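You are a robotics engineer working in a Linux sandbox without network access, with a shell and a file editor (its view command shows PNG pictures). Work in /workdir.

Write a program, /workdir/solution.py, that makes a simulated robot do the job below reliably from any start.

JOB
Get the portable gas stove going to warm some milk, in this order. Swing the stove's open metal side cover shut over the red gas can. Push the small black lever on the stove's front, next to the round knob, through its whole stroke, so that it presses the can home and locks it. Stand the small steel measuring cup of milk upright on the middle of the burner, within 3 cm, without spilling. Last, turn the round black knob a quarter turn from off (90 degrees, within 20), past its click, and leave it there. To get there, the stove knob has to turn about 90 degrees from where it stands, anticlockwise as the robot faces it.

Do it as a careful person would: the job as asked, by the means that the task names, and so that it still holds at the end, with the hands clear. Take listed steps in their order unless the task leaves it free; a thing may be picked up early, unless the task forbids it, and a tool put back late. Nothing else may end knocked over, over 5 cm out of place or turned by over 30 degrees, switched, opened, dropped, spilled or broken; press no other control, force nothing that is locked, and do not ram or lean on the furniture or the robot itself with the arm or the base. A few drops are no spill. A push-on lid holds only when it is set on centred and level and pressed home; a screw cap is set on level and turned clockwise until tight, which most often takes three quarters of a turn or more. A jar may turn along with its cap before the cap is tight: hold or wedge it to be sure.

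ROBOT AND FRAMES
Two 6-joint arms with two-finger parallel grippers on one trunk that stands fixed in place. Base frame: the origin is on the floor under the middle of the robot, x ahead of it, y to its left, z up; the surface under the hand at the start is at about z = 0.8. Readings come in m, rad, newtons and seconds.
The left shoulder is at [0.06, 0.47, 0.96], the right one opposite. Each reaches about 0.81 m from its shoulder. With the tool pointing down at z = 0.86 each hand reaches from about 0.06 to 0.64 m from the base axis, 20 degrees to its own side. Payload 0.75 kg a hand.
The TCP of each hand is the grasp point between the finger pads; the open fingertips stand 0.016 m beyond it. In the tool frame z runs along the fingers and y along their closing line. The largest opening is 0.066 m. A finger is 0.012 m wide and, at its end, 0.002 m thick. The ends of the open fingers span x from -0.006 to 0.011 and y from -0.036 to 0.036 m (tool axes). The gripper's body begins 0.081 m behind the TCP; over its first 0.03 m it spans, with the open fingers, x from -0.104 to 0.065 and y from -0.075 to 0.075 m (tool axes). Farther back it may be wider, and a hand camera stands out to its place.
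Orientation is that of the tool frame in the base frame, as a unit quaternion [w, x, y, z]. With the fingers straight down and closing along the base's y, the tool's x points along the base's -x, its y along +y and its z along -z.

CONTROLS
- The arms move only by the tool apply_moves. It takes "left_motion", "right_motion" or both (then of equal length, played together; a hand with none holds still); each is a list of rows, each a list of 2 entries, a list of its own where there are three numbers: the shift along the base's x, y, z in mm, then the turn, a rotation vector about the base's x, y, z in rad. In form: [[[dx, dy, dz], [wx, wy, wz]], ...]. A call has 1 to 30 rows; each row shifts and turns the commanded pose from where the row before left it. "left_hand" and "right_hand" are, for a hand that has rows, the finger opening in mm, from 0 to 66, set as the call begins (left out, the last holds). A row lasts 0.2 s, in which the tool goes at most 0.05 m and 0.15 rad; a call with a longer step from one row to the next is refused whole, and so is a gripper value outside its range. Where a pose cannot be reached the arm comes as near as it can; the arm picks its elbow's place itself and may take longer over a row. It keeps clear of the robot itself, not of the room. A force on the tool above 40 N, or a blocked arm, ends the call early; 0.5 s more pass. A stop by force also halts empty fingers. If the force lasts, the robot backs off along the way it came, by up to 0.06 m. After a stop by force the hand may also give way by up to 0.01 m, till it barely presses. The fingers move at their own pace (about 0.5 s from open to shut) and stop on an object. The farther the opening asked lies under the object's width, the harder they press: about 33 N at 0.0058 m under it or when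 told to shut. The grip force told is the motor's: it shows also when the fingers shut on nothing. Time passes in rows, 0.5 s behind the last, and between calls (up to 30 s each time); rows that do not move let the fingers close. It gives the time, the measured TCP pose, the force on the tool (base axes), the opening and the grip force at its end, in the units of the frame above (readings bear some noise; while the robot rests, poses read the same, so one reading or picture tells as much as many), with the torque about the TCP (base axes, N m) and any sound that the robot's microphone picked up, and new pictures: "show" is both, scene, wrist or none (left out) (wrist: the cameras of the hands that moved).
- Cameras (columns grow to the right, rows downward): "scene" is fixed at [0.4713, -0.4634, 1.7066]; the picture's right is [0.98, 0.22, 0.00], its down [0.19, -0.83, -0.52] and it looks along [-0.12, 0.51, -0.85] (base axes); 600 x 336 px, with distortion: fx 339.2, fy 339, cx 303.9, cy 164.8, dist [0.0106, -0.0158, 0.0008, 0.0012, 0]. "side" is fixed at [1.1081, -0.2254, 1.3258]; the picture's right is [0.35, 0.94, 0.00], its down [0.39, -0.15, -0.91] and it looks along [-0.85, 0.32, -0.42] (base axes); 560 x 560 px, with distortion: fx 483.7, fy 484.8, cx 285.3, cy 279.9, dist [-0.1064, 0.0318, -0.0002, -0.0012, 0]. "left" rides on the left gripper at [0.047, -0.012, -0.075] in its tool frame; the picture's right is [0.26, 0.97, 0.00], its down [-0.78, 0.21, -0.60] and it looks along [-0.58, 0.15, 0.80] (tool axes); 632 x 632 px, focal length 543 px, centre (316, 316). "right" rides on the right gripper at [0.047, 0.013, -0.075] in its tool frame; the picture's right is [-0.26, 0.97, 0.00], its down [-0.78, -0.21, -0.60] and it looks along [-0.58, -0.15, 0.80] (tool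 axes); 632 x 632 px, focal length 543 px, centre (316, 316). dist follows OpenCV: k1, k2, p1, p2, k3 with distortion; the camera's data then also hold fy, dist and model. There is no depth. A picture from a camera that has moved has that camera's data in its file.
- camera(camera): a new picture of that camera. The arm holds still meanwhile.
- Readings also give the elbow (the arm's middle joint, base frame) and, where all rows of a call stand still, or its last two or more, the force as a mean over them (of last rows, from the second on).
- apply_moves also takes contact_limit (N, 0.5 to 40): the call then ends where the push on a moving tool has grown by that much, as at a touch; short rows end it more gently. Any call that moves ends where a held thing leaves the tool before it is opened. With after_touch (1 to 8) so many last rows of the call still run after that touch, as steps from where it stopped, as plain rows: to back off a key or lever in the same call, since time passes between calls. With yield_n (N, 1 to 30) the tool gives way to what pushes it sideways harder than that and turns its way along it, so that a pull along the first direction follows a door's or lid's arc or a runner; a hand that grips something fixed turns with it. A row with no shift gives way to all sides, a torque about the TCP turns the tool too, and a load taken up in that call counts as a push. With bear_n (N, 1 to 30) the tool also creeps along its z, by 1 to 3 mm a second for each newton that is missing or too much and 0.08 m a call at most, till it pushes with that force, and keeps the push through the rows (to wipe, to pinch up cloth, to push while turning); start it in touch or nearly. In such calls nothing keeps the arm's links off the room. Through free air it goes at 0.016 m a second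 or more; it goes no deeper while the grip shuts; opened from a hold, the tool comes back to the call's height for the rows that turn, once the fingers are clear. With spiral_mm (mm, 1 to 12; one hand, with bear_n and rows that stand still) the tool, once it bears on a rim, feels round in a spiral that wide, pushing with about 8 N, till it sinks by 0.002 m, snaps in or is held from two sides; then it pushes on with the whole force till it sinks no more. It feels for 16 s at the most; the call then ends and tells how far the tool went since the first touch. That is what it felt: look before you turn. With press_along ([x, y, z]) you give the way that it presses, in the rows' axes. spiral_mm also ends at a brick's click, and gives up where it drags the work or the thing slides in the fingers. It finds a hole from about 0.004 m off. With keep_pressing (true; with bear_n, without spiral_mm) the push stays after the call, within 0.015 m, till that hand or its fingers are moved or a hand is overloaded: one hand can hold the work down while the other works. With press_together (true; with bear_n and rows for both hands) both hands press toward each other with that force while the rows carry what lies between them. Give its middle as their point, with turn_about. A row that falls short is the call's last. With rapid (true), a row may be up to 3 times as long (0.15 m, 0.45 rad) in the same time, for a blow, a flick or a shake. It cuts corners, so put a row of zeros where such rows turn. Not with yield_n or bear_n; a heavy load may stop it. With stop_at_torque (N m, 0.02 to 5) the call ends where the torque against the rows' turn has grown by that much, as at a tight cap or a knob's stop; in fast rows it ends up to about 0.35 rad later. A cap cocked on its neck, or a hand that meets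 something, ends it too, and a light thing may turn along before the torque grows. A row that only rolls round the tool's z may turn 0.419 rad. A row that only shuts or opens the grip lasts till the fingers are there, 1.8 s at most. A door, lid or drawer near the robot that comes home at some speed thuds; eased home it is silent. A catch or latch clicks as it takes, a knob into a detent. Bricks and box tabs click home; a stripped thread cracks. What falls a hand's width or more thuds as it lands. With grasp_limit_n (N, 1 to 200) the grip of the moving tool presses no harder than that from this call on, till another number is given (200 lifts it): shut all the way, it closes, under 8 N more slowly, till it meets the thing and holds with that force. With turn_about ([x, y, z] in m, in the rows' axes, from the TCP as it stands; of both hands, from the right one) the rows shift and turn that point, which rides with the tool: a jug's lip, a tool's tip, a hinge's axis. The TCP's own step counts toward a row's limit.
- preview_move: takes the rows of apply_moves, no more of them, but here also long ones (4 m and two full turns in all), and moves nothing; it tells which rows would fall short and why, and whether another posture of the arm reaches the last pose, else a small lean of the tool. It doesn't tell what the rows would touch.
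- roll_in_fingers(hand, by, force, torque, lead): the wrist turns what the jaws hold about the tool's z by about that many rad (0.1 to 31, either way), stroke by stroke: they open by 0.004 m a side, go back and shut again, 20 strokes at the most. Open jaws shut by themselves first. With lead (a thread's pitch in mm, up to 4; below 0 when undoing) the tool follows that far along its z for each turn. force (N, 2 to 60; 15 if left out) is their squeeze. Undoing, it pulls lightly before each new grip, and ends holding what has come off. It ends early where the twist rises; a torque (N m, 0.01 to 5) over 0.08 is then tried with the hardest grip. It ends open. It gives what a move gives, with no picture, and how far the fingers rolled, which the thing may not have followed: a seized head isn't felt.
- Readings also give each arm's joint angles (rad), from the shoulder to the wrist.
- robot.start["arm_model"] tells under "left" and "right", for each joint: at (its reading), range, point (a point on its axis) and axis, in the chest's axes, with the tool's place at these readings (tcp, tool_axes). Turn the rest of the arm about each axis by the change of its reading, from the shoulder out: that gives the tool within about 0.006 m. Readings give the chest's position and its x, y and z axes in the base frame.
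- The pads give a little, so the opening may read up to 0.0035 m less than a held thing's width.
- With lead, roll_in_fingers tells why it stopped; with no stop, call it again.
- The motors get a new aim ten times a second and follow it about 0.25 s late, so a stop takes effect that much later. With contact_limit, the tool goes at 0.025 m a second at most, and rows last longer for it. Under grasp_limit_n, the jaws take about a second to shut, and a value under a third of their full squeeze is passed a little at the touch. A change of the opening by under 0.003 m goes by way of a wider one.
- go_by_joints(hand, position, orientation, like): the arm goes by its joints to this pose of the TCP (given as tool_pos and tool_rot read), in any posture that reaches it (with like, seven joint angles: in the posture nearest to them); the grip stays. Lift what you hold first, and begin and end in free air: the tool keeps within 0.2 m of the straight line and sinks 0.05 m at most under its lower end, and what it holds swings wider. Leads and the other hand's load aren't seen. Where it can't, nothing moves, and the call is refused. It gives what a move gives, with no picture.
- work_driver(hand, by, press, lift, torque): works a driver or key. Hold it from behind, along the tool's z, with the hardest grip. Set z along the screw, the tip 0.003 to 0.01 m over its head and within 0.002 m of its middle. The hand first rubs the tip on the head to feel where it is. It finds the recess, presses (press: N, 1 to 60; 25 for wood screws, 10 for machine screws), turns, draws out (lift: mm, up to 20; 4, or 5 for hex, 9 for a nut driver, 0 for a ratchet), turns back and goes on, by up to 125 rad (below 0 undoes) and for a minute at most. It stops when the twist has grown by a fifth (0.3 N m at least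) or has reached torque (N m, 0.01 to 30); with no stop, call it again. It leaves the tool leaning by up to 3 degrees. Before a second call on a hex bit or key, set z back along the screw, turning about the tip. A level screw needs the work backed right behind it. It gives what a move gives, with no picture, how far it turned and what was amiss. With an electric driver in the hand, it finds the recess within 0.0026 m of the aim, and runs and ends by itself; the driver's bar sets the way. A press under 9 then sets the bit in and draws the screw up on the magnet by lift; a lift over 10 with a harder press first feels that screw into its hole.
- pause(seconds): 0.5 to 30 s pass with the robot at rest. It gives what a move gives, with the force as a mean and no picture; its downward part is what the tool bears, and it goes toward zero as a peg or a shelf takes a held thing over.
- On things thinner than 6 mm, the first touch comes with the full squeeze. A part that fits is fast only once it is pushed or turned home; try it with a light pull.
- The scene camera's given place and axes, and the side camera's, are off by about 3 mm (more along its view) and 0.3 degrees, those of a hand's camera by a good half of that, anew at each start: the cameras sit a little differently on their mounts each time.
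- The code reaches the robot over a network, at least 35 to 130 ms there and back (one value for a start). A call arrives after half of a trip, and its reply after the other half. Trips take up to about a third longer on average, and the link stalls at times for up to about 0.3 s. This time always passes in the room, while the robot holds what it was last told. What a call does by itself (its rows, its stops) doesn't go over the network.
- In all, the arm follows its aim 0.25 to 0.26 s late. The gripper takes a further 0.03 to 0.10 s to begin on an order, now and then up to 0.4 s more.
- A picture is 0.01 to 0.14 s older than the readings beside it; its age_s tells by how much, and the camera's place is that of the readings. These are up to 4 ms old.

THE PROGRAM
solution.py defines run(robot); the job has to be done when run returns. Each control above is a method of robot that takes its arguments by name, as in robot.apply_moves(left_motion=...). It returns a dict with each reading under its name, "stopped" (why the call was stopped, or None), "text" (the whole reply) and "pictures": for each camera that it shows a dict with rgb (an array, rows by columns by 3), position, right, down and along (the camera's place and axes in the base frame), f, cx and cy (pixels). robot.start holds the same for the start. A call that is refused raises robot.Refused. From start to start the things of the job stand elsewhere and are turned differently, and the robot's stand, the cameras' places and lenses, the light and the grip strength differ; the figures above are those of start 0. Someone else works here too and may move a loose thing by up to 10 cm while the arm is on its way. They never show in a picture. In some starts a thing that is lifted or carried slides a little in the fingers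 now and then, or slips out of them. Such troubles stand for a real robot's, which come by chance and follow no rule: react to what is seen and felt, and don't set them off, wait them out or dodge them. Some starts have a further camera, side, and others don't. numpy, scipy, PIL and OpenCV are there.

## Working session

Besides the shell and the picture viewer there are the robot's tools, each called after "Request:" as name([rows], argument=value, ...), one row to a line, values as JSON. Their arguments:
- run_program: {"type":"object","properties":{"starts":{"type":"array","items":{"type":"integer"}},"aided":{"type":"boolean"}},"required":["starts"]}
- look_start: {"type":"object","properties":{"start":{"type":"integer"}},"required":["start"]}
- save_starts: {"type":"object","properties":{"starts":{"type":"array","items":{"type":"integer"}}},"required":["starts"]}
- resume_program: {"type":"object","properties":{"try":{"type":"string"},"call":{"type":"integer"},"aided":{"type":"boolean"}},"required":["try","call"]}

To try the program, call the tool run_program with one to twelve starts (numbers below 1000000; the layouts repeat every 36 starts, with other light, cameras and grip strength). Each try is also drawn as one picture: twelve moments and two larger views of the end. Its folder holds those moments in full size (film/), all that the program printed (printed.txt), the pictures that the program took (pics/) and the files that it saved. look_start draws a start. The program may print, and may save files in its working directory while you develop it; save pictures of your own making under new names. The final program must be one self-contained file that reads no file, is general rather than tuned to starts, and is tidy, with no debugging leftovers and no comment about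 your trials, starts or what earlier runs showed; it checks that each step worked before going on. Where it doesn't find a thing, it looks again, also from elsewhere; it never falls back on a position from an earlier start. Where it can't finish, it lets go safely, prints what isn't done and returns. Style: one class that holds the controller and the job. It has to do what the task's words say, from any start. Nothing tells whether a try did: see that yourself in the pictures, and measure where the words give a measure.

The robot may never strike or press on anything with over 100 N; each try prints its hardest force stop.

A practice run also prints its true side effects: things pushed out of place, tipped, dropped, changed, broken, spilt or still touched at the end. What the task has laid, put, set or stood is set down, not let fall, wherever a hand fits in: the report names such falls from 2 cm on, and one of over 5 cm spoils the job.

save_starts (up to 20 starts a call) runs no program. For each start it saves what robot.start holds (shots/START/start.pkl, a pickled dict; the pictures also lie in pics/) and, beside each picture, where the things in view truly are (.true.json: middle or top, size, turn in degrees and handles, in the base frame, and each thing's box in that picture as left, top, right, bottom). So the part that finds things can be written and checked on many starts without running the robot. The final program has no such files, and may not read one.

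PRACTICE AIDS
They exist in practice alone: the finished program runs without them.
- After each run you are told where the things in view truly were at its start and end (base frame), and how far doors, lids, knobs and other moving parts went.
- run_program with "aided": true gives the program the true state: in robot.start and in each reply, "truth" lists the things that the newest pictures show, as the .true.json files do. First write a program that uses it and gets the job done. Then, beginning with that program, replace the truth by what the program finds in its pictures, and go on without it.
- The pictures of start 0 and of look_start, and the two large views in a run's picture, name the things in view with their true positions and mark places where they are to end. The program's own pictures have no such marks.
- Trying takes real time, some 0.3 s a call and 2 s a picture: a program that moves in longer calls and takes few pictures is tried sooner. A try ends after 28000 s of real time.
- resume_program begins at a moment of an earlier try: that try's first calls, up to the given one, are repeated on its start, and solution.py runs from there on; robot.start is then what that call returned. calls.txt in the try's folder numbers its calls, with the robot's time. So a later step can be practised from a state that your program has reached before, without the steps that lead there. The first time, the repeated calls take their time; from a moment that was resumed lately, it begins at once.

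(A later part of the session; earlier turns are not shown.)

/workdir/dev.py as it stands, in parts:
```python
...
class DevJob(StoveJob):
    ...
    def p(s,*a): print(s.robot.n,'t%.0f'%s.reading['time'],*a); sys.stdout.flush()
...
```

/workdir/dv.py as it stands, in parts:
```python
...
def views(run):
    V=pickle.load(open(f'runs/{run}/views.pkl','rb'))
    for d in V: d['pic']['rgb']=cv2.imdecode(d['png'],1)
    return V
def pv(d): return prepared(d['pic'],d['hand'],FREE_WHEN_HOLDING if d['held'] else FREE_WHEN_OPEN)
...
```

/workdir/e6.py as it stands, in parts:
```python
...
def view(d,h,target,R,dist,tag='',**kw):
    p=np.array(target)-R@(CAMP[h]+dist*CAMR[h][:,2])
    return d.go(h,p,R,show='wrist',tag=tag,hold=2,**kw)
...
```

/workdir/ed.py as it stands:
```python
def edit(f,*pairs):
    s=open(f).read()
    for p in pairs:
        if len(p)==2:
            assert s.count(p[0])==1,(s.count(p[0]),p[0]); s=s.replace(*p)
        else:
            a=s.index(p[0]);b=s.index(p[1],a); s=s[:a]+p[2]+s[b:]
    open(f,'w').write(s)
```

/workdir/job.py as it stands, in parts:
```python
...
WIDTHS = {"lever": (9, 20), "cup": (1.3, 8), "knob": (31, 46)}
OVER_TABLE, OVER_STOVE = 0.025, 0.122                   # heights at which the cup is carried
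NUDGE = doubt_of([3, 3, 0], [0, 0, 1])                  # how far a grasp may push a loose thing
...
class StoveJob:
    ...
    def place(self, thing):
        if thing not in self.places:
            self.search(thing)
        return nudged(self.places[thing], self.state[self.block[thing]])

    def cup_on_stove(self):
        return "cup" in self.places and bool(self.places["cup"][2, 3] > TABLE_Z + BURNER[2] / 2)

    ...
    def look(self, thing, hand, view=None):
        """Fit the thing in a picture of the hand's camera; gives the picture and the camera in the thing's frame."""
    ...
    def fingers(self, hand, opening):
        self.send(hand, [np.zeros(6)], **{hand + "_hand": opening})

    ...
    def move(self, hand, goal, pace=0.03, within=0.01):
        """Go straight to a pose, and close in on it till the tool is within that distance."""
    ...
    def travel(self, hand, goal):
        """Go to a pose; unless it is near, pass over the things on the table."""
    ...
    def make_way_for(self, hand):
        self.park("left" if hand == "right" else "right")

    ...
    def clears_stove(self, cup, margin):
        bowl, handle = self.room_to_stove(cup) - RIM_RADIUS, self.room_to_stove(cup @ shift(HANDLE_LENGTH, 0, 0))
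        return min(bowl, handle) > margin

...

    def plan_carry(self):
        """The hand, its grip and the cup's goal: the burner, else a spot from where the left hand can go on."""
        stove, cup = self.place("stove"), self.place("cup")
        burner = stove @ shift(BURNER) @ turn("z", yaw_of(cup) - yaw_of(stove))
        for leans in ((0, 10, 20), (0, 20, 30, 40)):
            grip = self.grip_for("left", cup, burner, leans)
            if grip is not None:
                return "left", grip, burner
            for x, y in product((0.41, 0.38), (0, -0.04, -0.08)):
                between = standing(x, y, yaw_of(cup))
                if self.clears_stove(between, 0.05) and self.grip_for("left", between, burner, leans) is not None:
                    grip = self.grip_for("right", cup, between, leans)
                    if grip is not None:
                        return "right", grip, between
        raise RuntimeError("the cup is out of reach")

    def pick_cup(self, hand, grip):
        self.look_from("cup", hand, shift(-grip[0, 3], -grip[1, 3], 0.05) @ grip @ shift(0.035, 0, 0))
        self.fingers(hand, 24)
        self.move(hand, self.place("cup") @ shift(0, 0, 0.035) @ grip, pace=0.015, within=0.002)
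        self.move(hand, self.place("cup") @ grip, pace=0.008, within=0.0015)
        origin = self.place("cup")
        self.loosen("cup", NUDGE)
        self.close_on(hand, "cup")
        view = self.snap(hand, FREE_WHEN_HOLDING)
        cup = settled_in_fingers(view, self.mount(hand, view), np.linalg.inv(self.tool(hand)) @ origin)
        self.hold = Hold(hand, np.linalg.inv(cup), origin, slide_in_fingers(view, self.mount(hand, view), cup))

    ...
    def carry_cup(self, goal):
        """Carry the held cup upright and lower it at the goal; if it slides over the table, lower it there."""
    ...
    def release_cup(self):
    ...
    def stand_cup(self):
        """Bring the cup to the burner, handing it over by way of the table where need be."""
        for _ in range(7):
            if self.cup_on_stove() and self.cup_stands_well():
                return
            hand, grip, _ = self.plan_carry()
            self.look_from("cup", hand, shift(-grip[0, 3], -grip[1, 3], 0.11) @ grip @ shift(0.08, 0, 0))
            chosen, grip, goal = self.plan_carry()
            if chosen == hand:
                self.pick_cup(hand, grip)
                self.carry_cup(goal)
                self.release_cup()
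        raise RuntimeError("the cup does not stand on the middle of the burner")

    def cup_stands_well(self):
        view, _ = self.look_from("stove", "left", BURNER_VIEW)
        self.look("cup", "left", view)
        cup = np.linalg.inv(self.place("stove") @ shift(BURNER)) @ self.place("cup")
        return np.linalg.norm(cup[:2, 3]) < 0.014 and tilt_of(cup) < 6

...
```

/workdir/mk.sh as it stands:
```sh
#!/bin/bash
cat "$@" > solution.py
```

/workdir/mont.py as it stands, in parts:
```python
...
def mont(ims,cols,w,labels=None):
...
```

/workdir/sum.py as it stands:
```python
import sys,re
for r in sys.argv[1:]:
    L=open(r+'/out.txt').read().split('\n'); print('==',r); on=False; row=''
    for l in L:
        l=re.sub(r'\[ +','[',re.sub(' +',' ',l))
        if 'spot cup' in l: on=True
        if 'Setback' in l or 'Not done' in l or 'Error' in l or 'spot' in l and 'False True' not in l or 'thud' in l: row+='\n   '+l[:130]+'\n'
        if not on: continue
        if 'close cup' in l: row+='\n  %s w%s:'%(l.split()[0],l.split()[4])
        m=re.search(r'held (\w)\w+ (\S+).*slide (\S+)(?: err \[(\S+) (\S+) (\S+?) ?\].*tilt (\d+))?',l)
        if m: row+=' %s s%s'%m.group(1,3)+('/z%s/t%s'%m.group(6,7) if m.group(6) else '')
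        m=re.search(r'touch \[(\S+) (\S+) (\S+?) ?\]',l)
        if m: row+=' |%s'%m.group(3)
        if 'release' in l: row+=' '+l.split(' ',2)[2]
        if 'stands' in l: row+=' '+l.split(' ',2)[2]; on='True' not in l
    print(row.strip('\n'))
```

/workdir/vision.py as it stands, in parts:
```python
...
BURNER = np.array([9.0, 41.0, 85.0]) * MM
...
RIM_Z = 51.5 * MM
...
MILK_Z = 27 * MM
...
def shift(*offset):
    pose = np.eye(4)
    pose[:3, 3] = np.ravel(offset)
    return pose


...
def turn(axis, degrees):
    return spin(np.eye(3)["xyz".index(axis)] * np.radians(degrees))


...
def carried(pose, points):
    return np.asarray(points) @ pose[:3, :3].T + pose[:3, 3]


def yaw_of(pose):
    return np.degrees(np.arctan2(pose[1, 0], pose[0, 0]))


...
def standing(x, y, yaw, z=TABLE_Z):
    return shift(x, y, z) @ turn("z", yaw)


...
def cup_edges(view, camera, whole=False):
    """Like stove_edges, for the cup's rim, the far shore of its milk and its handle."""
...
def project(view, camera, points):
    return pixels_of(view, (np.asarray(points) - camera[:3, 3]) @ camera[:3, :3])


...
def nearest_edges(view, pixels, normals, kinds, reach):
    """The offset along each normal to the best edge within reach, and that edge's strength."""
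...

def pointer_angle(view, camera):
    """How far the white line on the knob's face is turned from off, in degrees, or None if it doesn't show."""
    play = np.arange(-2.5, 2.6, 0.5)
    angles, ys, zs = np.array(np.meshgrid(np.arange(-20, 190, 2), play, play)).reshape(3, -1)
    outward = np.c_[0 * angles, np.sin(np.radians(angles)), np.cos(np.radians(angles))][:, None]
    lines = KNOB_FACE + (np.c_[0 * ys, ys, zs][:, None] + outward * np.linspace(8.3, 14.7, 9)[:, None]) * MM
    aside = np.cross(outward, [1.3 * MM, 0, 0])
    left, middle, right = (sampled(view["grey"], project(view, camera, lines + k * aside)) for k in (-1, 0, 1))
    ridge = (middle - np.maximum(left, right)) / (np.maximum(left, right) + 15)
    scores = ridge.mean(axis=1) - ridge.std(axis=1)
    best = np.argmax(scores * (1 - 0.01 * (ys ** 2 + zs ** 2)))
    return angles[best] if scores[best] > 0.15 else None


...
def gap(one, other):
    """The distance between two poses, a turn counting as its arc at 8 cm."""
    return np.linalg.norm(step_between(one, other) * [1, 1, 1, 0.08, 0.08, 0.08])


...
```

```bash
cd /workdir && python sum.py runs/014_*; grep -A3 'spot cup' runs/014_start120/out.txt | cut -c1-150; sed -n '/^3[4-9] /,/^52 /p' runs/014_start120/moves.txt | sed 's/  */ /g; s/ w .*//' | cut -c1-190 | head -30
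```

```text
== runs/014_start110
  48 w2.8: l s2.5/z8.7/t5 l s1.5/z8./t5 l s7.5/z15.3/t5 l s11.0/z23.3/t7 |4.4 |4.1 release at [0. 1. 1.] stands True [0.1 -5.8 2.2] 0.9
== runs/014_start120
  49 w3.4: l s0.0/z-1./t0 l s0.0/z-1.1/t1 l s0.0/z-0.3/t0 l s0.0/z-0.1/t1 |7.6 |3.3 release at [1. 1. 0.] stands True [2.4 -5.5 2.2] 0.9
37 t51 spot cup False True [0.4668 0.0174 0.8   ]
37 t51 plan left lean 20 [0.6061 0.2777 0.8849]
40 t65 look cup left 0.86 innov [ 9.9 14.7  2.1] [-0.9  0.8  1.1] at [0.456 0.026 0.8  ] -90 err [ -3.3 -11.5  -0.3] [-0.  -0.  -0.5]
40 t65 plan left lean 20 [0.609  0.2788 0.8849]
34 left rows 1 sum [0. 0. 0. 0. 0. 0.] pos [0.4522, 0.2043, 0.9179] q [0.723, 0.267, 0.0, 1.778, -0.435, 0.791, 0.86] f [-1.2, 2.8, -8.5]
35 left rows 2 sum [-28.747 -38.213 -22.989 0.019 0.11 0.01 ] pos [0.4245, 0.1664, 0.9094] q [0.81, 0.321, 0.0, 1.702, -0.361, 0.887, 0.894] f [-11.2, 11.5, -2.4]
 err [ 0.4 0.2 -2.8] [-0.1 -0.1 0.2] lead [ 2. 15. -5. 2. 4. -2.] sag [ 2. -10. -2. 3. -1. -6.]
36 left rows 1 sum [0. 0. 0. 0. 0. 0.] pos [0.4244, 0.1656, 0.9091] q [0.812, 0.323, 0.0, 1.7, -0.36, 0.887, 0.894] f [-10.6, 12.0, -1.6]
38 left rows 7 sum [ -16.719 -105.899 40.671 0.019 0.006 -0.568] pos [0.4083, 0.0601, 0.9477] q [0.916, 0.44, 0.0, 1.372, -0.162, 1.005, 0.304] f [-10.6, 14.4, -2.5]
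 err [-0.2 0.7 -4. ] [0.3 0.8 0.4] lead [ 2. 11. -3. -3. -1. -1.] sag [ 7. -10. -2. -1. -1. -6.]
39 left rows 1 sum [ -1.785 0.167 -24.066 0.005 -0.003 -0.005] pos [0.4091, 0.0575, 0.9303] q [0.92, 0.459, 0.0, 1.4, -0.169, 0.953, 0.309] f [4.1, -3.1, 6.1]
 err [ 0.7 -1.6 -0.3] [ 0.1 0.4 -0.1] lead [ 2. 11. 5. -3. -4. 3.] sag [ 7. -10. 13. -9. -14. 1.]
40 left rows 1 sum [0. 0. 0. 0. 0. 0.] pos [0.4086, 0.0576, 0.929] q [0.92, 0.461, 0.0, 1.403, -0.171, 0.949, 0.309] f [3.3, -4.0, 5.6]
41 left rows 2 sum [ 23.28 -14.381 -43.063 -0.003 -0.01 -0.005] pos [0.4263, 0.0465, 0.8809] q [0.906, 0.583, 0.0, 1.365, -0.18, 0.866, 0.302] f [-11.8, 13.9, 0.3]
 err [-2.5 3.1 -5.7] [ 0.5 0.3 -0.3] lead [-2. 19. -5. -2. 4. 1.] sag [ 7. -9. -9. -9. -10. 1.]
42 left rows 1 sum [ 0.654 -4.909 6.099 -0.013 -0.001 0.006] pos [0.4304, 0.0417, 0.8859] q [0.906, 0.588, 0.0, 1.342, -0.182, 0.866, 0.309] f [-12.2, 16.8, -1.6]
 err [ 1.6 -1.7 -0.8] [-0.4 -0.4 0.1] lead [ 1. 15. -3. 3. 4. -0.] sag [ 7. -9. -9. -6. -0. 1.]
43 left rows 1 sum [0. 0. 0. 0. 0. 0.] pos [0.4306, 0.0413, 0.8863] q [0.906, 0.588, 0.0, 1.339, -0.18, 0.867, 0.309] f [-11.6, 17.3, -1.9]
44 left rows 1 sum [0. 0. 0. 0. 0. 0.] pos [0.4301, 0.0409, 0.8864] q [0.906, 0.588, 0.0, 1.337, -0.178, 0.869, 0.309] f [-8.0, 11.0, -0.4]
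45 left rows 4 sum [47.015 18.437 -6.431 0.015 0.004 -0. ] pos [0.4756, 0.0584, 0.88] q [0.817, 0.66, 0.0, 1.232, -0.14, 0.901, 0.194] f [-16.7, 16.5, -1.4]
 err [-0.2 0.3 -2.5] [-0.1 0. 0.1] lead [-1. 16. -5. 3. 4. -3.] sag [ 7. -9. -14. -6. 6. 0.]
46 left rows 1 sum [-0.738 -3.417 14.777 -0.016 -0.015 -0.005] pos [0.4757, 0.0576, 0.8824] q [0.819, 0.661, 0.0, 1.22, -0.14, 0.915, 0.194] f [-8.8, 10.3, -5.2]
 err [-0.2 -0.6 -0.2] [ 0.1 0.2 -0.1] lead [ 2. -7. 2. 3. -4. -3.] sag [ 7. -9. -14. -5. 6. -0.]
47 left rows 5 sum [ 0.21 4.298 -51.289 0.019 0.016 0.003] pos [0.4765, 0.0574, 0.8489] q [0.819, 0.705, 0.0, 1.258, -0.152, 0.831, 0.208] f [3.6, -4.1, 5.2]
 err [ 0.9 -0.3 1.3] [ 0.2 -0.1 0.1] lead [-2. 18. 5. 2. -4. -1.] sag [ 6. -9. -6. -5. -3. -0.]
48 left rows 1 sum [-0.03 -0.731 4.865 -0.012 -0.005 -0.004] pos [0.4761, 0.0574, 0.8467] q [0.817, 0.705, 0.0, 1.267, -0.145, 0.815, 0.204] f [6.3, -8.1, 4.4]
 err [ 0.6 -0.3 -0.9] [-0.2 -0.1 0. ] lead [-1. 5. 4. 1. 3. -3.] sag [ 6. -9. -6. -5. -3. -0.]
49 left rows 1 sum [0. 0. 0. 0. 0. 0.] pos [0.476, 0.0576, 0.8464] q [0.817, 0.705, 0.0, 1.269, -0.145, 0.815, 0.202] f [2.5, -3.0, 2.3]
50 left rows 1 sum [0. 0. 0. 0. 0. 0.] pos [0.476, 0.0577, 0.8464] q [0.817, 0.705, 0.0, 1.269, -0.145, 0.815, 0.202] f [2.1, -2.2, 0.7]
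51 left rows 2 sum [ 2.024 -4.228 43.645 -0.017 -0.03 -0.001] pos [0.4749, 0.059, 0.8622] q [0.82, 0.686, 0.0, 1.244, -0.152, 0.876, 0.202] f [-1.2, 2.3, -11.4]
 err [ -1.3 1.3 -10. ] [ 0.7 0.5 -0.1] lead [ 2. -19. -5. 1. 4. -3.] sag [ 6. -24. -10. -5. 0. -1.]
52 left rows 1 sum [ 2.41 0.503 10.128 -0.015 -0.007 0.006] pos [0.4761, 0.0573, 0.8725] q [0.82, 0.67, 0.0, 1.239, -0.148, 0.878, 0.197] f [-1.9, 1.6, -10.4]
```

```bash
cd /workdir && ls runs/013_start120/film runs/013_start120/pics | grep -v json | tr '\n' ' '; grep -n -A9 'def look_from' runs/013_start120/solution.py; sed -n '/^3[0-9] /,/^48 /p' runs/013_start120/out.txt | cut -c1-200
```

```text
runs/013_start120/film: 00_0s.png 01_12s.png 02_29s.png 03_46s.png 04_57s.png 05_82s.png 06_100s.png 07_119s.png 08_141s.png 09_167s.png 10_197s.png 11_224s.png  runs/013_start120/pics: 000_left.png 000_right.png 000_scene.png 000_side.png 006_scene.png 010_left.png 013_left.png 024_left.png 026_left.png 029_left.png 045_left.png 049_scene.png 053_left.png 075_left.png 078_left.png 090_left.png 092_left.png 095_left.png 107_left.png 109_left.png 119_left.png 122_left.png 124_left.png 127_left.png 130_left.png 145_left.png 151_left.png 163_left.png 179_left.png 195_left.png 676:    def look_from(self, thing, hand, pose):
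677-        """Look at the thing from a pose given in its frame, following it if it has been moved."""
678-        for _ in range(3):
679-            self.travel(hand, self.place(thing) @ pose)
680-            seen = self.look(thing, hand)
681-            if gap(self.tool(hand), self.place(thing) @ pose) < 0.025:
682-                return seen
683-        raise RuntimeError(f"the {hand} hand does not get to the {thing}")
684-
685-    # ------------------------------------------------------------ moving
30 t46   touch [ 0.6 -0.1  6.7] [ 0.  -0.4  0. ] [-5.1, -0.6, 18.5] 14.1
36 t53 look stove left 0.59 innov [-0.3  1.7  0.7] [ 0.2 -0.  -0.3] at [0.598 0.236 0.8  ] -1 err [ -2.4 -13.6  -0.1] [ 0.  -0.  -0.9]
36 t53 seems lever_down [274, 239]
39 t57 spot cup False True [0.4668 0.017  0.8   ]
39 t57 plan left lean 20 [0.6072 0.2772 0.8849]
42 t71 spot cup True True [0.4544 0.0248 0.8   ]
42 t71 look cup left 0.86 innov [1.2 2.1 2.4] [-1.   0.5  0.1] at [0.452 0.026 0.8  ] -91 err [ -7.  -11.2  -0.4] [-0.  -0.  -0.8]
48 t81   move left 5 0.006 [-16.2  15.6 -12.8] [ 0.5 -0.5 -0.3] [6.5, -3.7, -4.8]
```

View /workdir/runs/013_start120/film.png

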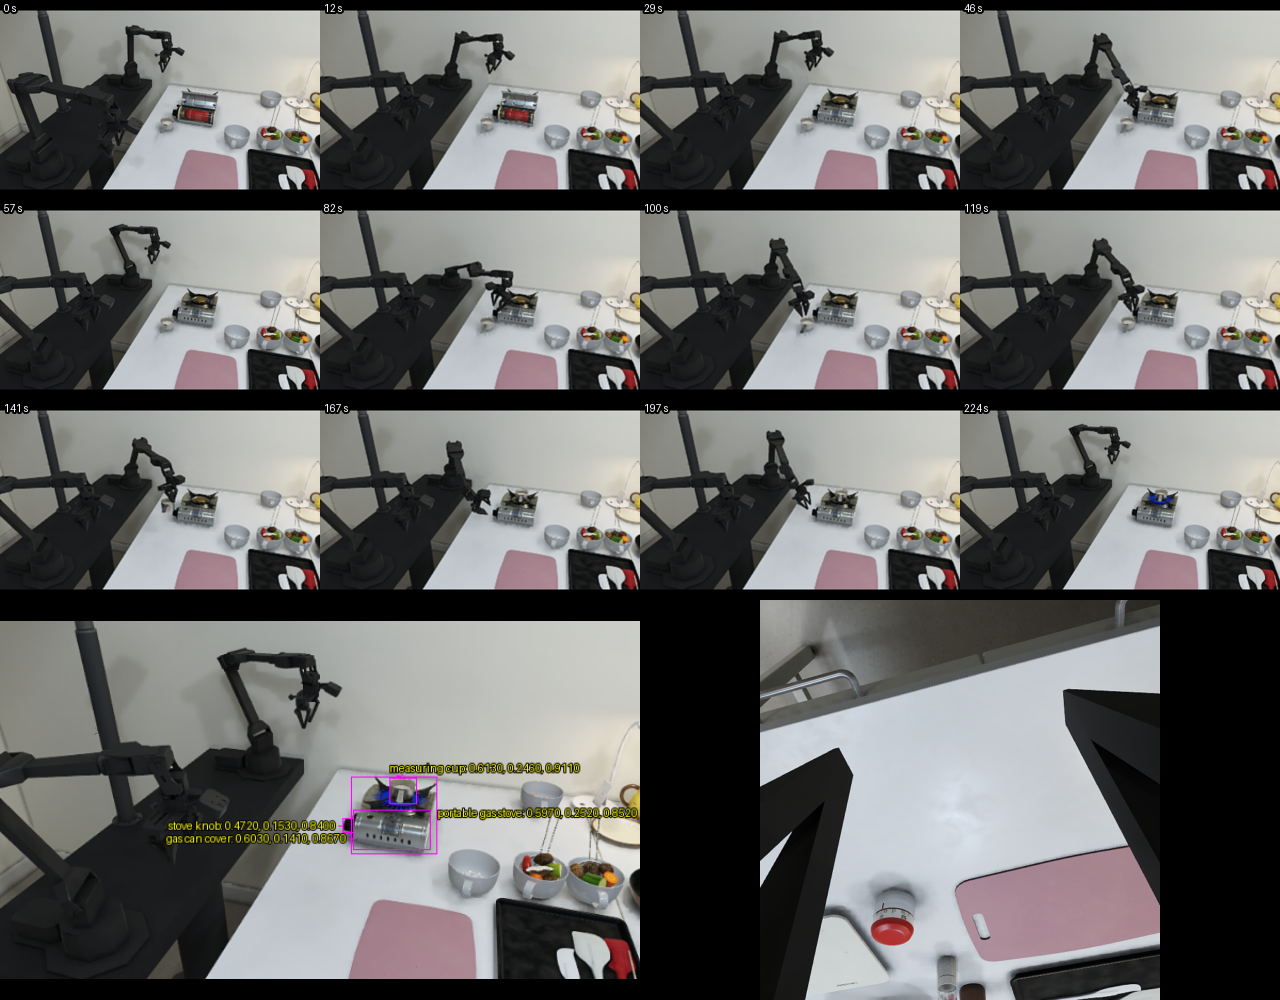

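```bash
cd /workdir && cat > solution.py <<'E'
def run(robot):
    print(robot.start["text"])
E
```

```text
(no output)
```

Request:
resume_program(try="013_start120", call=43)

```text
start 120: the program ran to its end; ended at 77 s after 0 calls; force stops 0; side effects: none; picture: runs/015_start120/film.png
truly, at the start (base frame, m): gas can cover middle [0.607, 0.215, 0.929], turned to 108.0 degrees (shut 0.0, open 108.0); gas can lever middle [0.484, 0.217, 0.854], slid to 0.0001 (shut 0.0, open 0.024); measuring cup middle [0.459, -0.006, 0.826], turned -90.0 degrees; stove burner top [0.609, 0.291, 0.894], turned -90.0 degrees; stove knob middle [0.476, 0.149, 0.84], turned to 0.0 degrees (shut 0.0, open 170.0); kitchen timer dial middle [0.625, -0.575, 0.848], turned to 0.0 degrees (shut 0.0, open 355.0); portable gas stove middle [0.6, 0.25, 0.852], turned -90.0 degrees; kitchen timer middle [0.625, -0.575, 0.817], turned -80.0 degrees; butane can middle [0.611, 0.147, 0.844], turned -90.0 degrees; can pusher middle [0.682, 0.159, 0.835], slid to 0.0 (shut 0.0, open 0.006); cutlery drawer middle [0.513, 0.325, 0.702], slid to 0.0 (shut 0.0, open 0.33); chopping board middle [0.73, -0.299, 0.802], turned -90.0 degrees
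truly, at the end (base frame, m): gas can cover middle [0.608, 0.139, 0.867], turned to -0.0 degrees (shut 0.0, open 108.0); gas can lever middle [0.485, 0.216, 0.83], slid to 0.024 (shut 0.0, open 0.024); measuring cup middle [0.459, -0.006, 0.826], turned -90.0 degrees; stove burner top [0.609, 0.291, 0.894], turned -90.0 degrees; stove knob middle [0.477, 0.148, 0.84], turned to 0.0 degrees (shut 0.0, open 170.0); butane can middle [0.607, 0.147, 0.844], turned -90.0 degrees; can pusher middle [0.676, 0.158, 0.835], slid to 0.006 (shut 0.0, open 0.006); portable gas stove middle [0.6, 0.25, 0.852], turned -90.0 degrees; cutlery drawer middle [0.513, 0.325, 0.702], slid to 0.0 (shut 0.0, open 0.33); utensil drawer middle [0.513, -0.134, 0.702], slid to 0.0 (shut 0.0, open 0.33); starch cup middle [0.838, -0.014, 0.838], turned -99.0 degrees
truly, parts that move: gas can cover turns from 0 (shut) to 108 (open) degrees: 108 at the start, -0 to 108 on the way, -0 at the end; gas can lever slides from 0 (shut) to 24 (open) mm: 0.1 at the start, 0.1 to 24 on the way, 24 at the end; stove knob turns from 0 (shut) to 170 (open) degrees: 0 at the start, 0 to 0 on the way, 0 at the end; kitchen timer dial turns from 0 (shut) to 355 (open) degrees: 0 at the start, 0 to 0 on the way, 0 at the end; can pusher slides from 0 (shut) to 6 (open) mm: 0 at the start, 0 to 6 on the way, 6 at the end; cutlery drawer slides from 0 (shut) to 330 (open) mm: 0 at the start, 0 to 0 on the way, 0 at the end; utensil drawer slides from 0 (shut) to 330 (open) mm: 0 at the start, 0 to 0 on the way, 0 at the end
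time: 76.6
left_tool_pos: [0.4906, 0.0963, 0.9291]
left_tool_rot: [0.05, 0.935, 0.323, -0.141]
left_ft_force: [-0.7, 0.4, 2.5]
left_moment: [-0.38, -0.24, 0.15]
left_gripper_width: 0.066
left_grasp_force: 0.1
left_joint angles: [0.616, 1.07, 0.0, 0.274, 0.302, 1.873, -1.782]
left_elbow: [0.2979, 0.3014, 1.0504]
right_tool_pos: [0.2579, -0.399, 1.0669]
right_tool_rot: [-0.004, -0.003, 1.0, -0.002]
right_ft_force: [-1.7, 0.4, 0.1]
right_moment: [0.01, -0.03, -0.01]
right_gripper_width: 0.0659
right_grasp_force: 0.2
right_joint angles: [0.346, -0.485, 0.0, 2.011, -0.002, 1.627, 0.34]
right_elbow: [-0.0232, -0.4977, 1.2539]
left joints allow a turn about the tool's z of: [0.0, 0.0]
chest position: [-0.0, 0.0, 0.9601]
chest axes: [[1.0, 0.0, 0.0], [0.0, 1.0, 0.0], [0.0, 0.0, 1.0]]
```

Request:
resume_program(try="013_start120", call=48)

```text
start 120: the program ran to its end; ended at 81 s after 0 calls; force stops 0; side effects: none; picture: runs/016_start120/film.png
truly, at the start (base frame, m): gas can cover middle [0.607, 0.215, 0.929], turned to 108.0 degrees (shut 0.0, open 108.0); gas can lever middle [0.484, 0.217, 0.854], slid to 0.0001 (shut 0.0, open 0.024); measuring cup middle [0.459, -0.006, 0.826], turned -90.0 degrees; stove burner top [0.609, 0.291, 0.894], turned -90.0 degrees; stove knob middle [0.476, 0.149, 0.84], turned to 0.0 degrees (shut 0.0, open 170.0); kitchen timer dial middle [0.625, -0.575, 0.848], turned to 0.0 degrees (shut 0.0, open 355.0); portable gas stove middle [0.6, 0.25, 0.852], turned -90.0 degrees; kitchen timer middle [0.625, -0.575, 0.817], turned -80.0 degrees; butane can middle [0.611, 0.147, 0.844], turned -90.0 degrees; can pusher middle [0.682, 0.159, 0.835], slid to 0.0 (shut 0.0, open 0.006); cutlery drawer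 middle [0.513, 0.325, 0.702], slid to 0.0 (shut 0.0, open 0.33); chopping board middle [0.73, -0.299, 0.802], turned -90.0 degrees
truly, at the end (base frame, m): gas can cover middle [0.608, 0.139, 0.867], turned to -0.0 degrees (shut 0.0, open 108.0); measuring cup middle [0.459, -0.006, 0.826], turned -90.0 degrees; stove burner top [0.609, 0.291, 0.894], turned -90.0 degrees; stove knob middle [0.477, 0.148, 0.84], turned to 0.0 degrees (shut 0.0, open 170.0); butane can middle [0.607, 0.147, 0.844], turned -90.0 degrees; portable gas stove middle [0.6, 0.25, 0.852], turned -90.0 degrees; cutlery drawer middle [0.513, 0.325, 0.702], slid to 0.0 (shut 0.0, open 0.33); utensil drawer middle [0.513, -0.134, 0.702], slid to 0.0 (shut 0.0, open 0.33); starch cup middle [0.838, -0.014, 0.838], turned -99.0 degrees
truly, parts that move: gas can cover turns from 0 (shut) to 108 (open) degrees: 108 at the start, -0 to 108 on the way, -0 at the end; gas can lever slides from 0 (shut) to 24 (open) mm: 0.1 at the start, 0.1 to 0.1 on the way, 0.1 at the end; stove knob turns from 0 (shut) to 170 (open) degrees: 0 at the start, 0 to 0 on the way, 0 at the end; kitchen timer dial turns from 0 (shut) to 355 (open) degrees: 0 at the start, 0 to 0 on the way, 0 at the end; can pusher slides from 0 (shut) to 6 (open) mm: 0 at the start, 0 to 0 on the way, 0 at the end; cutlery drawer slides from 0 (shut) to 330 (open) mm: 0 at the start, 0 to 0 on the way, 0 at the end; utensil drawer slides from 0 (shut) to 330 (open) mm: 0 at the start, 0 to 0 on the way, 0 at the end
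time: 80.8
left_tool_pos: [0.4961, 0.0928, 0.9132]
left_tool_rot: [0.053, 0.937, 0.317, -0.134]
left_ft_force: [6.9, -4.0, -3.9]
left_moment: [0.04, -0.05, 0.01]
left_gripper_width: 0.066
left_grasp_force: 0.1
left_joint angles: [0.618, 1.114, 0.0, 0.237, 0.291, 1.854, -1.799]
left_elbow: [0.3009, 0.2984, 1.0374]
right_tool_pos: [0.2579, -0.399, 1.0669]
right_tool_rot: [-0.004, -0.003, 1.0, -0.002]
right_ft_force: [-1.6, 0.3, 0.1]
right_moment: [0.01, -0.03, -0.01]
right_gripper_width: 0.0659
right_grasp_force: 0.2
right_joint angles: [0.346, -0.485, 0.0, 2.011, -0.002, 1.627, 0.34]
right_elbow: [-0.0232, -0.4977, 1.2539]
left joints allow a turn about the tool's z of: [0.0, 0.0]
chest position: [-0.0, 0.0, 0.9601]
chest axes: [[1.0, 0.0, 0.0], [0.0, 1.0, 0.0], [0.0, 0.0, 1.0]]
```

```bash
cd /workdir && python - <<'E'
from ed import edit
edit('job.py',
("0.025, 0.122 ","0.025, 0.13  "),
("""        stove, cup = self.place("stove"), self.place("cup")
        burner = stove @ shift(BURNER) @ turn("z", yaw_of(cup) - yaw_of(stove))
        for leans""","""        cup, burner = self.place("cup"), self.on_burner()
        for leans"""),
("    def plan_carry(self):",'''    def on_burner(self):
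        """The pose in which the cup, turned as it is, would stand on the burner."""
        x, y, z = carried(self.place("stove"), BURNER)
        return standing(x, y, yaw_of(self.place("cup")), z)

    def plan_carry(self):'''),
("    def pick_cup(self","        self.fingers(hand, 24)\n        self.move(hand, self.place(\"cup\") @ shift(0, 0, 0.035)",'''    def approach_cup(self):
        """Come down over the cup, looking twice; plan afresh whenever it stands otherwise than planned."""
        for _ in range(6):
            planned, (hand, grip, goal) = self.place("cup"), self.plan_carry()
            self.make_way_for(hand)
            for rise, back in ((0.11, 0.08), (0.05, 0.035)):
                self.travel(hand, self.place("cup") @ shift(*-grip[:2, 3], rise) @ grip @ shift(back, 0, 0))
                self.look("cup", hand)
                if gap(planned, self.place("cup")) > 0.012:
                    break
            else:
                return hand, grip, self.on_burner() if hand == "left" else goal
        raise RuntimeError("the cup does not stay in its place")

    def pick_cup(self, hand, grip):
'''),
("        for _ in range(7):\n","        raise RuntimeError(\"the cup does not stand on",'''        for _ in range(7):
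            if self.cup_on_stove() and self.cup_stands_well():
                return
            hand, grip, goal = self.approach_cup()
            self.pick_cup(hand, grip)
            self.carry_cup(goal)
            self.release_cup()
'''))
E
./mk.sh vision.py job.py dev.py
cat > t11.py <<'E'
from dv import *
ims=[];lab=[]
for run in sys.argv[1:]:
    run=run.split('/')[-1]; print('\n',run,end=' ')
    for d in views(run):
        if 'cup' in d.get('fit',{}):
            v=pv(d);cam=d['fit']['cup']; p,n,k=cup_edges(v,cam); m=p[:,2]==MILK_Z
            o,s=nearest_edges(v,project(v,cam,p[m]),n[m],k[m],10)
            print('%d:%.2f/%.0f'%(d['n'],s.mean(),np.median(o)),end=' ')
            if run in('011_start103','013_start110','011_start107'):
                u=project(v,cam,[0,0,RIM_Z]); r=int(.05*v['f']/np.linalg.norm(cam[:3,3]-[0,0,RIM_Z]))
                ims.append(cv2.getRectSubPix(v['rgb'][...,::-1].copy(),(2*r,2*r),tuple(u)));lab.append('%s %d'%(run[-3:],d['n']))
cv2.imwrite('v/a.png',mont(ims[:20],10,160,lab))
E
python t11.py runs/011_start103 runs/011_start107 runs/013_*
```

```text
 011_start103 42:0.96/0 44:0.96/-0 72:0.95/2 74:0.93/0 98:0.10/-1 100:0.09/2 130:0.15/1 132:0.09/1 157:0.07/-2 
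 011_start107 43:0.97/0 45:0.96/-0 80:0.95/0 82:0.95/0 131:0.93/2 133:0.90/0 157:0.93/2 
 013_start109 44:0.97/0 46:0.96/-0 72:0.95/1 75:0.96/0 109:0.97/0 
 013_start110 44:0.93/1 46:0.94/0 69:0.90/4 71:0.93/0 73:0.92/0 100:0.91/1 102:0.91/1 124:0.94/4 126:0.93/1 128:0.93/1 151:0.92/1 153:0.92/0 185:0.93/2 
 013_start111 44:0.96/0 46:0.94/0 83:0.95/4 85:0.93/1 114:0.94/1 
 013_start112 43:0.95/0 45:0.93/0 74:0.95/2 76:0.94/0 107:0.95/0 
 013_start113 47:0.97/2 49:0.96/0 82:0.95/0 
 013_start114 46:0.95/0 49:0.95/0 82:0.96/0 
 013_start115 43:0.96/2 45:0.94/1 76:0.95/2 
 013_start117 47:0.96/0 49:0.95/-0 80:0.96/0 82:0.96/-0 113:0.95/0 
 013_start120 42:0.96/0 60:0.98/3 63:0.95/0 88:0.97/3 90:0.96/3 121:0.94/0 
 013_start122 43:0.97/-0 45:0.95/-0 79:0.95/0 81:0.95/0 112:0.96/0 
 013_start129 44:0.97/1 47:0.96/0 50:0.95/0 82:0.96/0 84:0.94/0 114:0.96/1 
 013_start131 44:0.97/0 47:0.95/-0 75:0.95/2 77:0.94/1 111:0.95/0 
```

View /workdir/v/a.png

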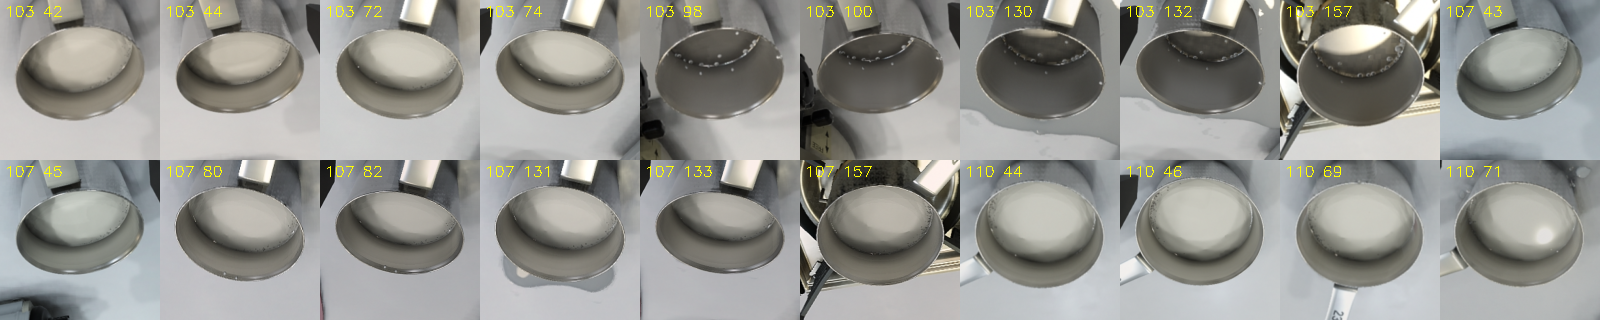

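```bash
cd /workdir && python - <<'E'
from ed import edit
edit('vision.py',("def pointer_angle(",'''def holds_milk(view, camera):
    """Whether the milk's shore shows on the cup's far wall."""
    points, normals, kinds = cup_edges(view, camera)
    _, strength = nearest_edges(view, project(view, camera, points), normals, kinds, 10)
    return np.sum(strength[points[:, 2] == MILK_Z] - 0.4) >= 0


def pointer_angle('''))
edit('job.py',('''        self.look("cup", "left", view)
''','''        if not holds_milk(*self.look("cup", "left", view)):
            raise RuntimeError("the cup has lost its milk")
'''))
E
cat > inject.py <<'E'

_spot=DevJob.spot
def spot(s,thing,view,xs,ys):
    import zlib
    if not hasattr(s,'rng'):
        s.rng=np.random.default_rng(zlib.crc32(str(s.robot.start['pictures']['scene']['position']).encode())); s.done=set()
    if MODE=='blind' and not view['close']: return False
    r=_spot(s,thing,view,xs,ys)
    if MODE=='off' and r and thing not in s.done:
        s.done.add(thing)
        for _ in range(30):
            a=s.rng.uniform(0,6.28); P=shift(.095*np.cos(a),.095*np.sin(a),0)@s.places[thing]@turn('z',s.rng.uniform(-1,1)*(40 if thing=='cup' else 15))
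            if thing=='stove' or s.clears_stove(P,.02) and P[0,3]<.55: break
        s.places[thing]=P; s.p('spot injected',thing,P[:2,3],yaw_of(P))
    return r
DevJob.spot=spot
E
./mk.sh vision.py job.py dev.py inject.py; echo "MODE='off'" >> solution.py
```

```text
(no output)
```

Request:
run_program(starts=[133,136,137,141], aided=true)

```text
start 133: the program ran to its end; ended at 229 s after 163 calls; force stops 0; side effects: none; picture: runs/017_start133/film.png
truly, at the start (base frame, m): gas can cover middle [0.607, 0.215, 0.929], turned to 108.0 degrees (shut 0.0, open 108.0); gas can lever middle [0.484, 0.217, 0.854], slid to 0.0001 (shut 0.0, open 0.024); measuring cup middle [0.479, -0.092, 0.826], turned -90.0 degrees; stove burner top [0.609, 0.291, 0.894], turned -90.0 degrees; stove knob middle [0.476, 0.149, 0.84], turned to 0.0 degrees (shut 0.0, open 170.0); portable gas stove middle [0.6, 0.25, 0.852], turned -90.0 degrees
truly, at the end (base frame, m): gas can cover middle [0.61, 0.139, 0.867], turned to -0.0 degrees (shut 0.0, open 108.0); gas can lever middle [0.486, 0.214, 0.83], slid to 0.0238 (shut 0.0, open 0.024); measuring cup middle [0.616, 0.25, 0.911], turned -86.0 degrees; stove burner top [0.61, 0.291, 0.894], turned -89.0 degrees; stove knob middle [0.479, 0.147, 0.84], turned to 90.4 degrees (shut 0.0, open 170.0); portable gas stove middle [0.601, 0.249, 0.852], turned -89.0 degrees
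truly, parts that move: gas can cover turns from 0 (shut) to 108 (open) degrees: 108 at the start, -0 to 108 on the way, -0 at the end; gas can lever slides from 0 (shut) to 24 (open) mm: 0.1 at the start, 0 to 24 on the way, 23.8 at the end; stove knob turns from 0 (shut) to 170 (open) degrees: 0 at the start, 0 to 90.4 on the way, 90.4 at the end; can pusher slides from 0 (shut) to 6 (open) mm: 0 at the start, 0 to 6 on the way, 5.9 at the end; cutlery drawer slides from 0 (shut) to 330 (open) mm: 0 at the start, 0 to 0 on the way, 0 at the end; utensil drawer slides from 0 (shut) to 330 (open) mm: 0 at the start, 0 to 0 on the way, 0 at the end

start 136: the program ran to its end; ended at 193 s after 130 calls; force stops 0; side effects: none; picture: runs/017_start136/film.png
truly, at the start (base frame, m): gas can cover middle [0.607, 0.215, 0.929], turned to 108.0 degrees (shut 0.0, open 108.0); gas can lever middle [0.484, 0.217, 0.854], slid to 0.0001 (shut 0.0, open 0.024); measuring cup middle [0.503, -0.02, 0.826], turned -90.0 degrees; stove burner top [0.609, 0.291, 0.894], turned -90.0 degrees; stove knob middle [0.476, 0.149, 0.84], turned to 0.0 degrees (shut 0.0, open 170.0); portable gas stove middle [0.6, 0.25, 0.852], turned -90.0 degrees; butane can middle [0.611, 0.147, 0.844], turned -90.0 degrees; utensil drawer middle [0.513, -0.134, 0.702], slid to 0.0 (shut 0.0, open 0.33)
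truly, at the end (base frame, m): gas can cover middle [0.608, 0.14, 0.867], turned to -0.0 degrees (shut 0.0, open 108.0); gas can lever middle [0.485, 0.217, 0.83], slid to 0.0238 (shut 0.0, open 0.024); measuring cup middle [0.61, 0.251, 0.911], turned -90.0 degrees; stove knob middle [0.477, 0.15, 0.84], turned to 89.4 degrees (shut 0.0, open 170.0); portable gas stove middle [0.6, 0.25, 0.852], turned -90.0 degrees
truly, parts that move: gas can cover turns from 0 (shut) to 108 (open) degrees: 108 at the start, -0 to 108 on the way, -0 at the end; gas can lever slides from 0 (shut) to 24 (open) mm: 0.1 at the start, 0.1 to 24 on the way, 23.8 at the end; stove knob turns from 0 (shut) to 170 (open) degrees: 0 at the start, 0 to 89.4 on the way, 89.4 at the end; utensil drawer slides from 0 (shut) to 330 (open) mm: 0 at the start, 0 to 0 on the way, 0 at the end; cutlery drawer slides from 0 (shut) to 330 (open) mm: 0 at the start, 0 to 0 on the way, 0 at the end; can pusher slides from 0 (shut) to 6 (open) mm: 0 at the start, 0 to 6 on the way, 6 at the end

start 137: the program ran to its end; ended at 203 s after 144 calls; force stops 0; side effects: none; picture: runs/017_start137/film.png
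truly, at the start (base frame, m): gas can cover middle [0.507, 0.215, 0.929], turned to 108.0 degrees (shut 0.0, open 108.0); gas can lever middle [0.384, 0.217, 0.854], slid to 0.0001 (shut 0.0, open 0.024); measuring cup middle [0.314, -0.1, 0.826], turned -90.0 degrees; stove burner top [0.509, 0.291, 0.894], turned -90.0 degrees; stove knob middle [0.376, 0.149, 0.84], turned to 0.0 degrees (shut 0.0, open 170.0); portable gas stove middle [0.5, 0.25, 0.852], turned -90.0 degrees; butane can middle [0.511, 0.147, 0.844], turned -90.0 degrees; can pusher middle [0.582, 0.159, 0.835], slid to 0.0 (shut 0.0, open 0.006)
truly, at the end (base frame, m): gas can cover middle [0.509, 0.138, 0.867], turned to -0.0 degrees (shut 0.0, open 108.0); gas can lever middle [0.385, 0.214, 0.83], slid to 0.0238 (shut 0.0, open 0.024); measuring cup middle [0.501, 0.244, 0.911], turned -99.0 degrees; stove knob middle [0.377, 0.147, 0.84], turned to 87.7 degrees (shut 0.0, open 170.0); portable gas stove middle [0.5, 0.249, 0.852], turned -89.0 degrees; kitchen timer dial middle [0.525, -0.575, 0.848], turned to 0.0 degrees (shut 0.0, open 355.0); kitchen timer middle [0.525, -0.575, 0.817], turned -80.0 degrees; butane can middle [0.507, 0.146, 0.844], turned -89.0 degrees; linen drawer middle [0.413, -0.593, 0.702], slid to 0.0 (shut 0.0, open 0.33)
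truly, parts that move: gas can cover turns from 0 (shut) to 108 (open) degrees: 108 at the start, -0 to 108 on the way, -0 at the end; gas can lever slides from 0 (shut) to 24 (open) mm: 0.1 at the start, 0.1 to 24 on the way, 23.8 at the end; stove knob turns from 0 (shut) to 170 (open) degrees: 0 at the start, 0 to 87.7 on the way, 87.7 at the end; can pusher slides from 0 (shut) to 6 (open) mm: 0 at the start, 0 to 6 on the way, 6 at the end; utensil drawer slides from 0 (shut) to 330 (open) mm: 0 at the start, 0 to 0 on the way, 0 at the end; kitchen timer dial turns from 0 (shut) to 355 (open) degrees: 0 at the start, 0 to 0 on the way, 0 at the end; linen drawer slides from 0 (shut) to 330 (open) mm: 0 at the start, 0 to 0 on the way, 0 at the end

start 141: the program ran to its end; ended at 257 s after 166 calls; force stops 0; side effects: none; picture: runs/017_start141/film.png
truly, at the start (base frame, m): gas can cover middle [0.557, 0.265, 0.929], turned to 108.0 degrees (shut 0.0, open 108.0); gas can lever middle [0.434, 0.267, 0.854], slid to 0.0001 (shut 0.0, open 0.024); measuring cup middle [0.453, -0.199, 0.826], turned -90.0 degrees; stove burner top [0.559, 0.341, 0.894], turned -90.0 degrees; stove knob middle [0.426, 0.199, 0.84], turned to 0.0 degrees (shut 0.0, open 170.0); kitchen timer dial middle [0.575, -0.525, 0.848], turned to 0.0 degrees (shut 0.0, open 355.0); kitchen timer middle [0.575, -0.525, 0.817], turned -80.0 degrees; linen drawer middle [0.463, -0.543, 0.702], slid to 0.0 (shut 0.0, open 0.33); portable gas stove middle [0.55, 0.3, 0.852], turned -90.0 degrees; kitchen scale middle [0.67, -0.69, 0.809], turned -90.0 degrees; salt shaker middle [0.77, -0.495, 0.844], turned -90.0 degrees; chopping board middle [0.68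, -0.249, 0.802], turned -90.0 degrees; butane can middle [0.561, 0.197, 0.844], turned -90.0 degrees
truly, at the end (base frame, m): gas can cover middle [0.558, 0.19, 0.867], turned to -0.0 degrees (shut 0.0, open 108.0); gas can lever middle [0.435, 0.266, 0.83], slid to 0.0238 (shut 0.0, open 0.024); measuring cup middle [0.557, 0.304, 0.911], turned -95.0 degrees; stove burner top [0.559, 0.341, 0.894], turned -90.0 degrees; stove knob middle [0.427, 0.199, 0.84], turned to 89.7 degrees (shut 0.0, open 170.0); portable gas stove middle [0.55, 0.3, 0.852], turned -90.0 degrees; kitchen timer dial middle [0.575, -0.525, 0.848], turned to 0.0 degrees (shut 0.0, open 355.0); kitchen timer middle [0.575, -0.525, 0.817], turned -80.0 degrees; cutlery drawer middle [0.463, 0.375, 0.702], slid to 0.0 (shut 0.0, open 0.33); butane can middle [0.557, 0.197, 0.844], turned -90.0 degrees; linen drawer middle [0.463, -0.543, 0.702], slid to 0.0 (shut 0.0, open 0.33)
truly, parts that move: gas can cover turns from 0 (shut) to 108 (open) degrees: 108 at the start, -0 to 108 on the way, -0 at the end; gas can lever slides from 0 (shut) to 24 (open) mm: 0.1 at the start, 0.1 to 24 on the way, 23.8 at the end; stove knob turns from 0 (shut) to 170 (open) degrees: 0 at the start, 0 to 89.7 on the way, 89.7 at the end; kitchen timer dial turns from 0 (shut) to 355 (open) degrees: 0 at the start, 0 to 0 on the way, 0 at the end; linen drawer slides from 0 (shut) to 330 (open) mm: 0 at the start, 0 to 0 on the way, 0 at the end; cutlery drawer slides from 0 (shut) to 330 (open) mm: 0 at the start, 0 to 0 on the way, 0 at the end; can pusher slides from 0 (shut) to 6 (open) mm: 0 at the start, 0 to 0 on the way, 0 at the end; utensil drawer slides from 0 (shut) to 330 (open) mm: 0 at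 the start, 0 to 0 on the way, 0 at the end
```

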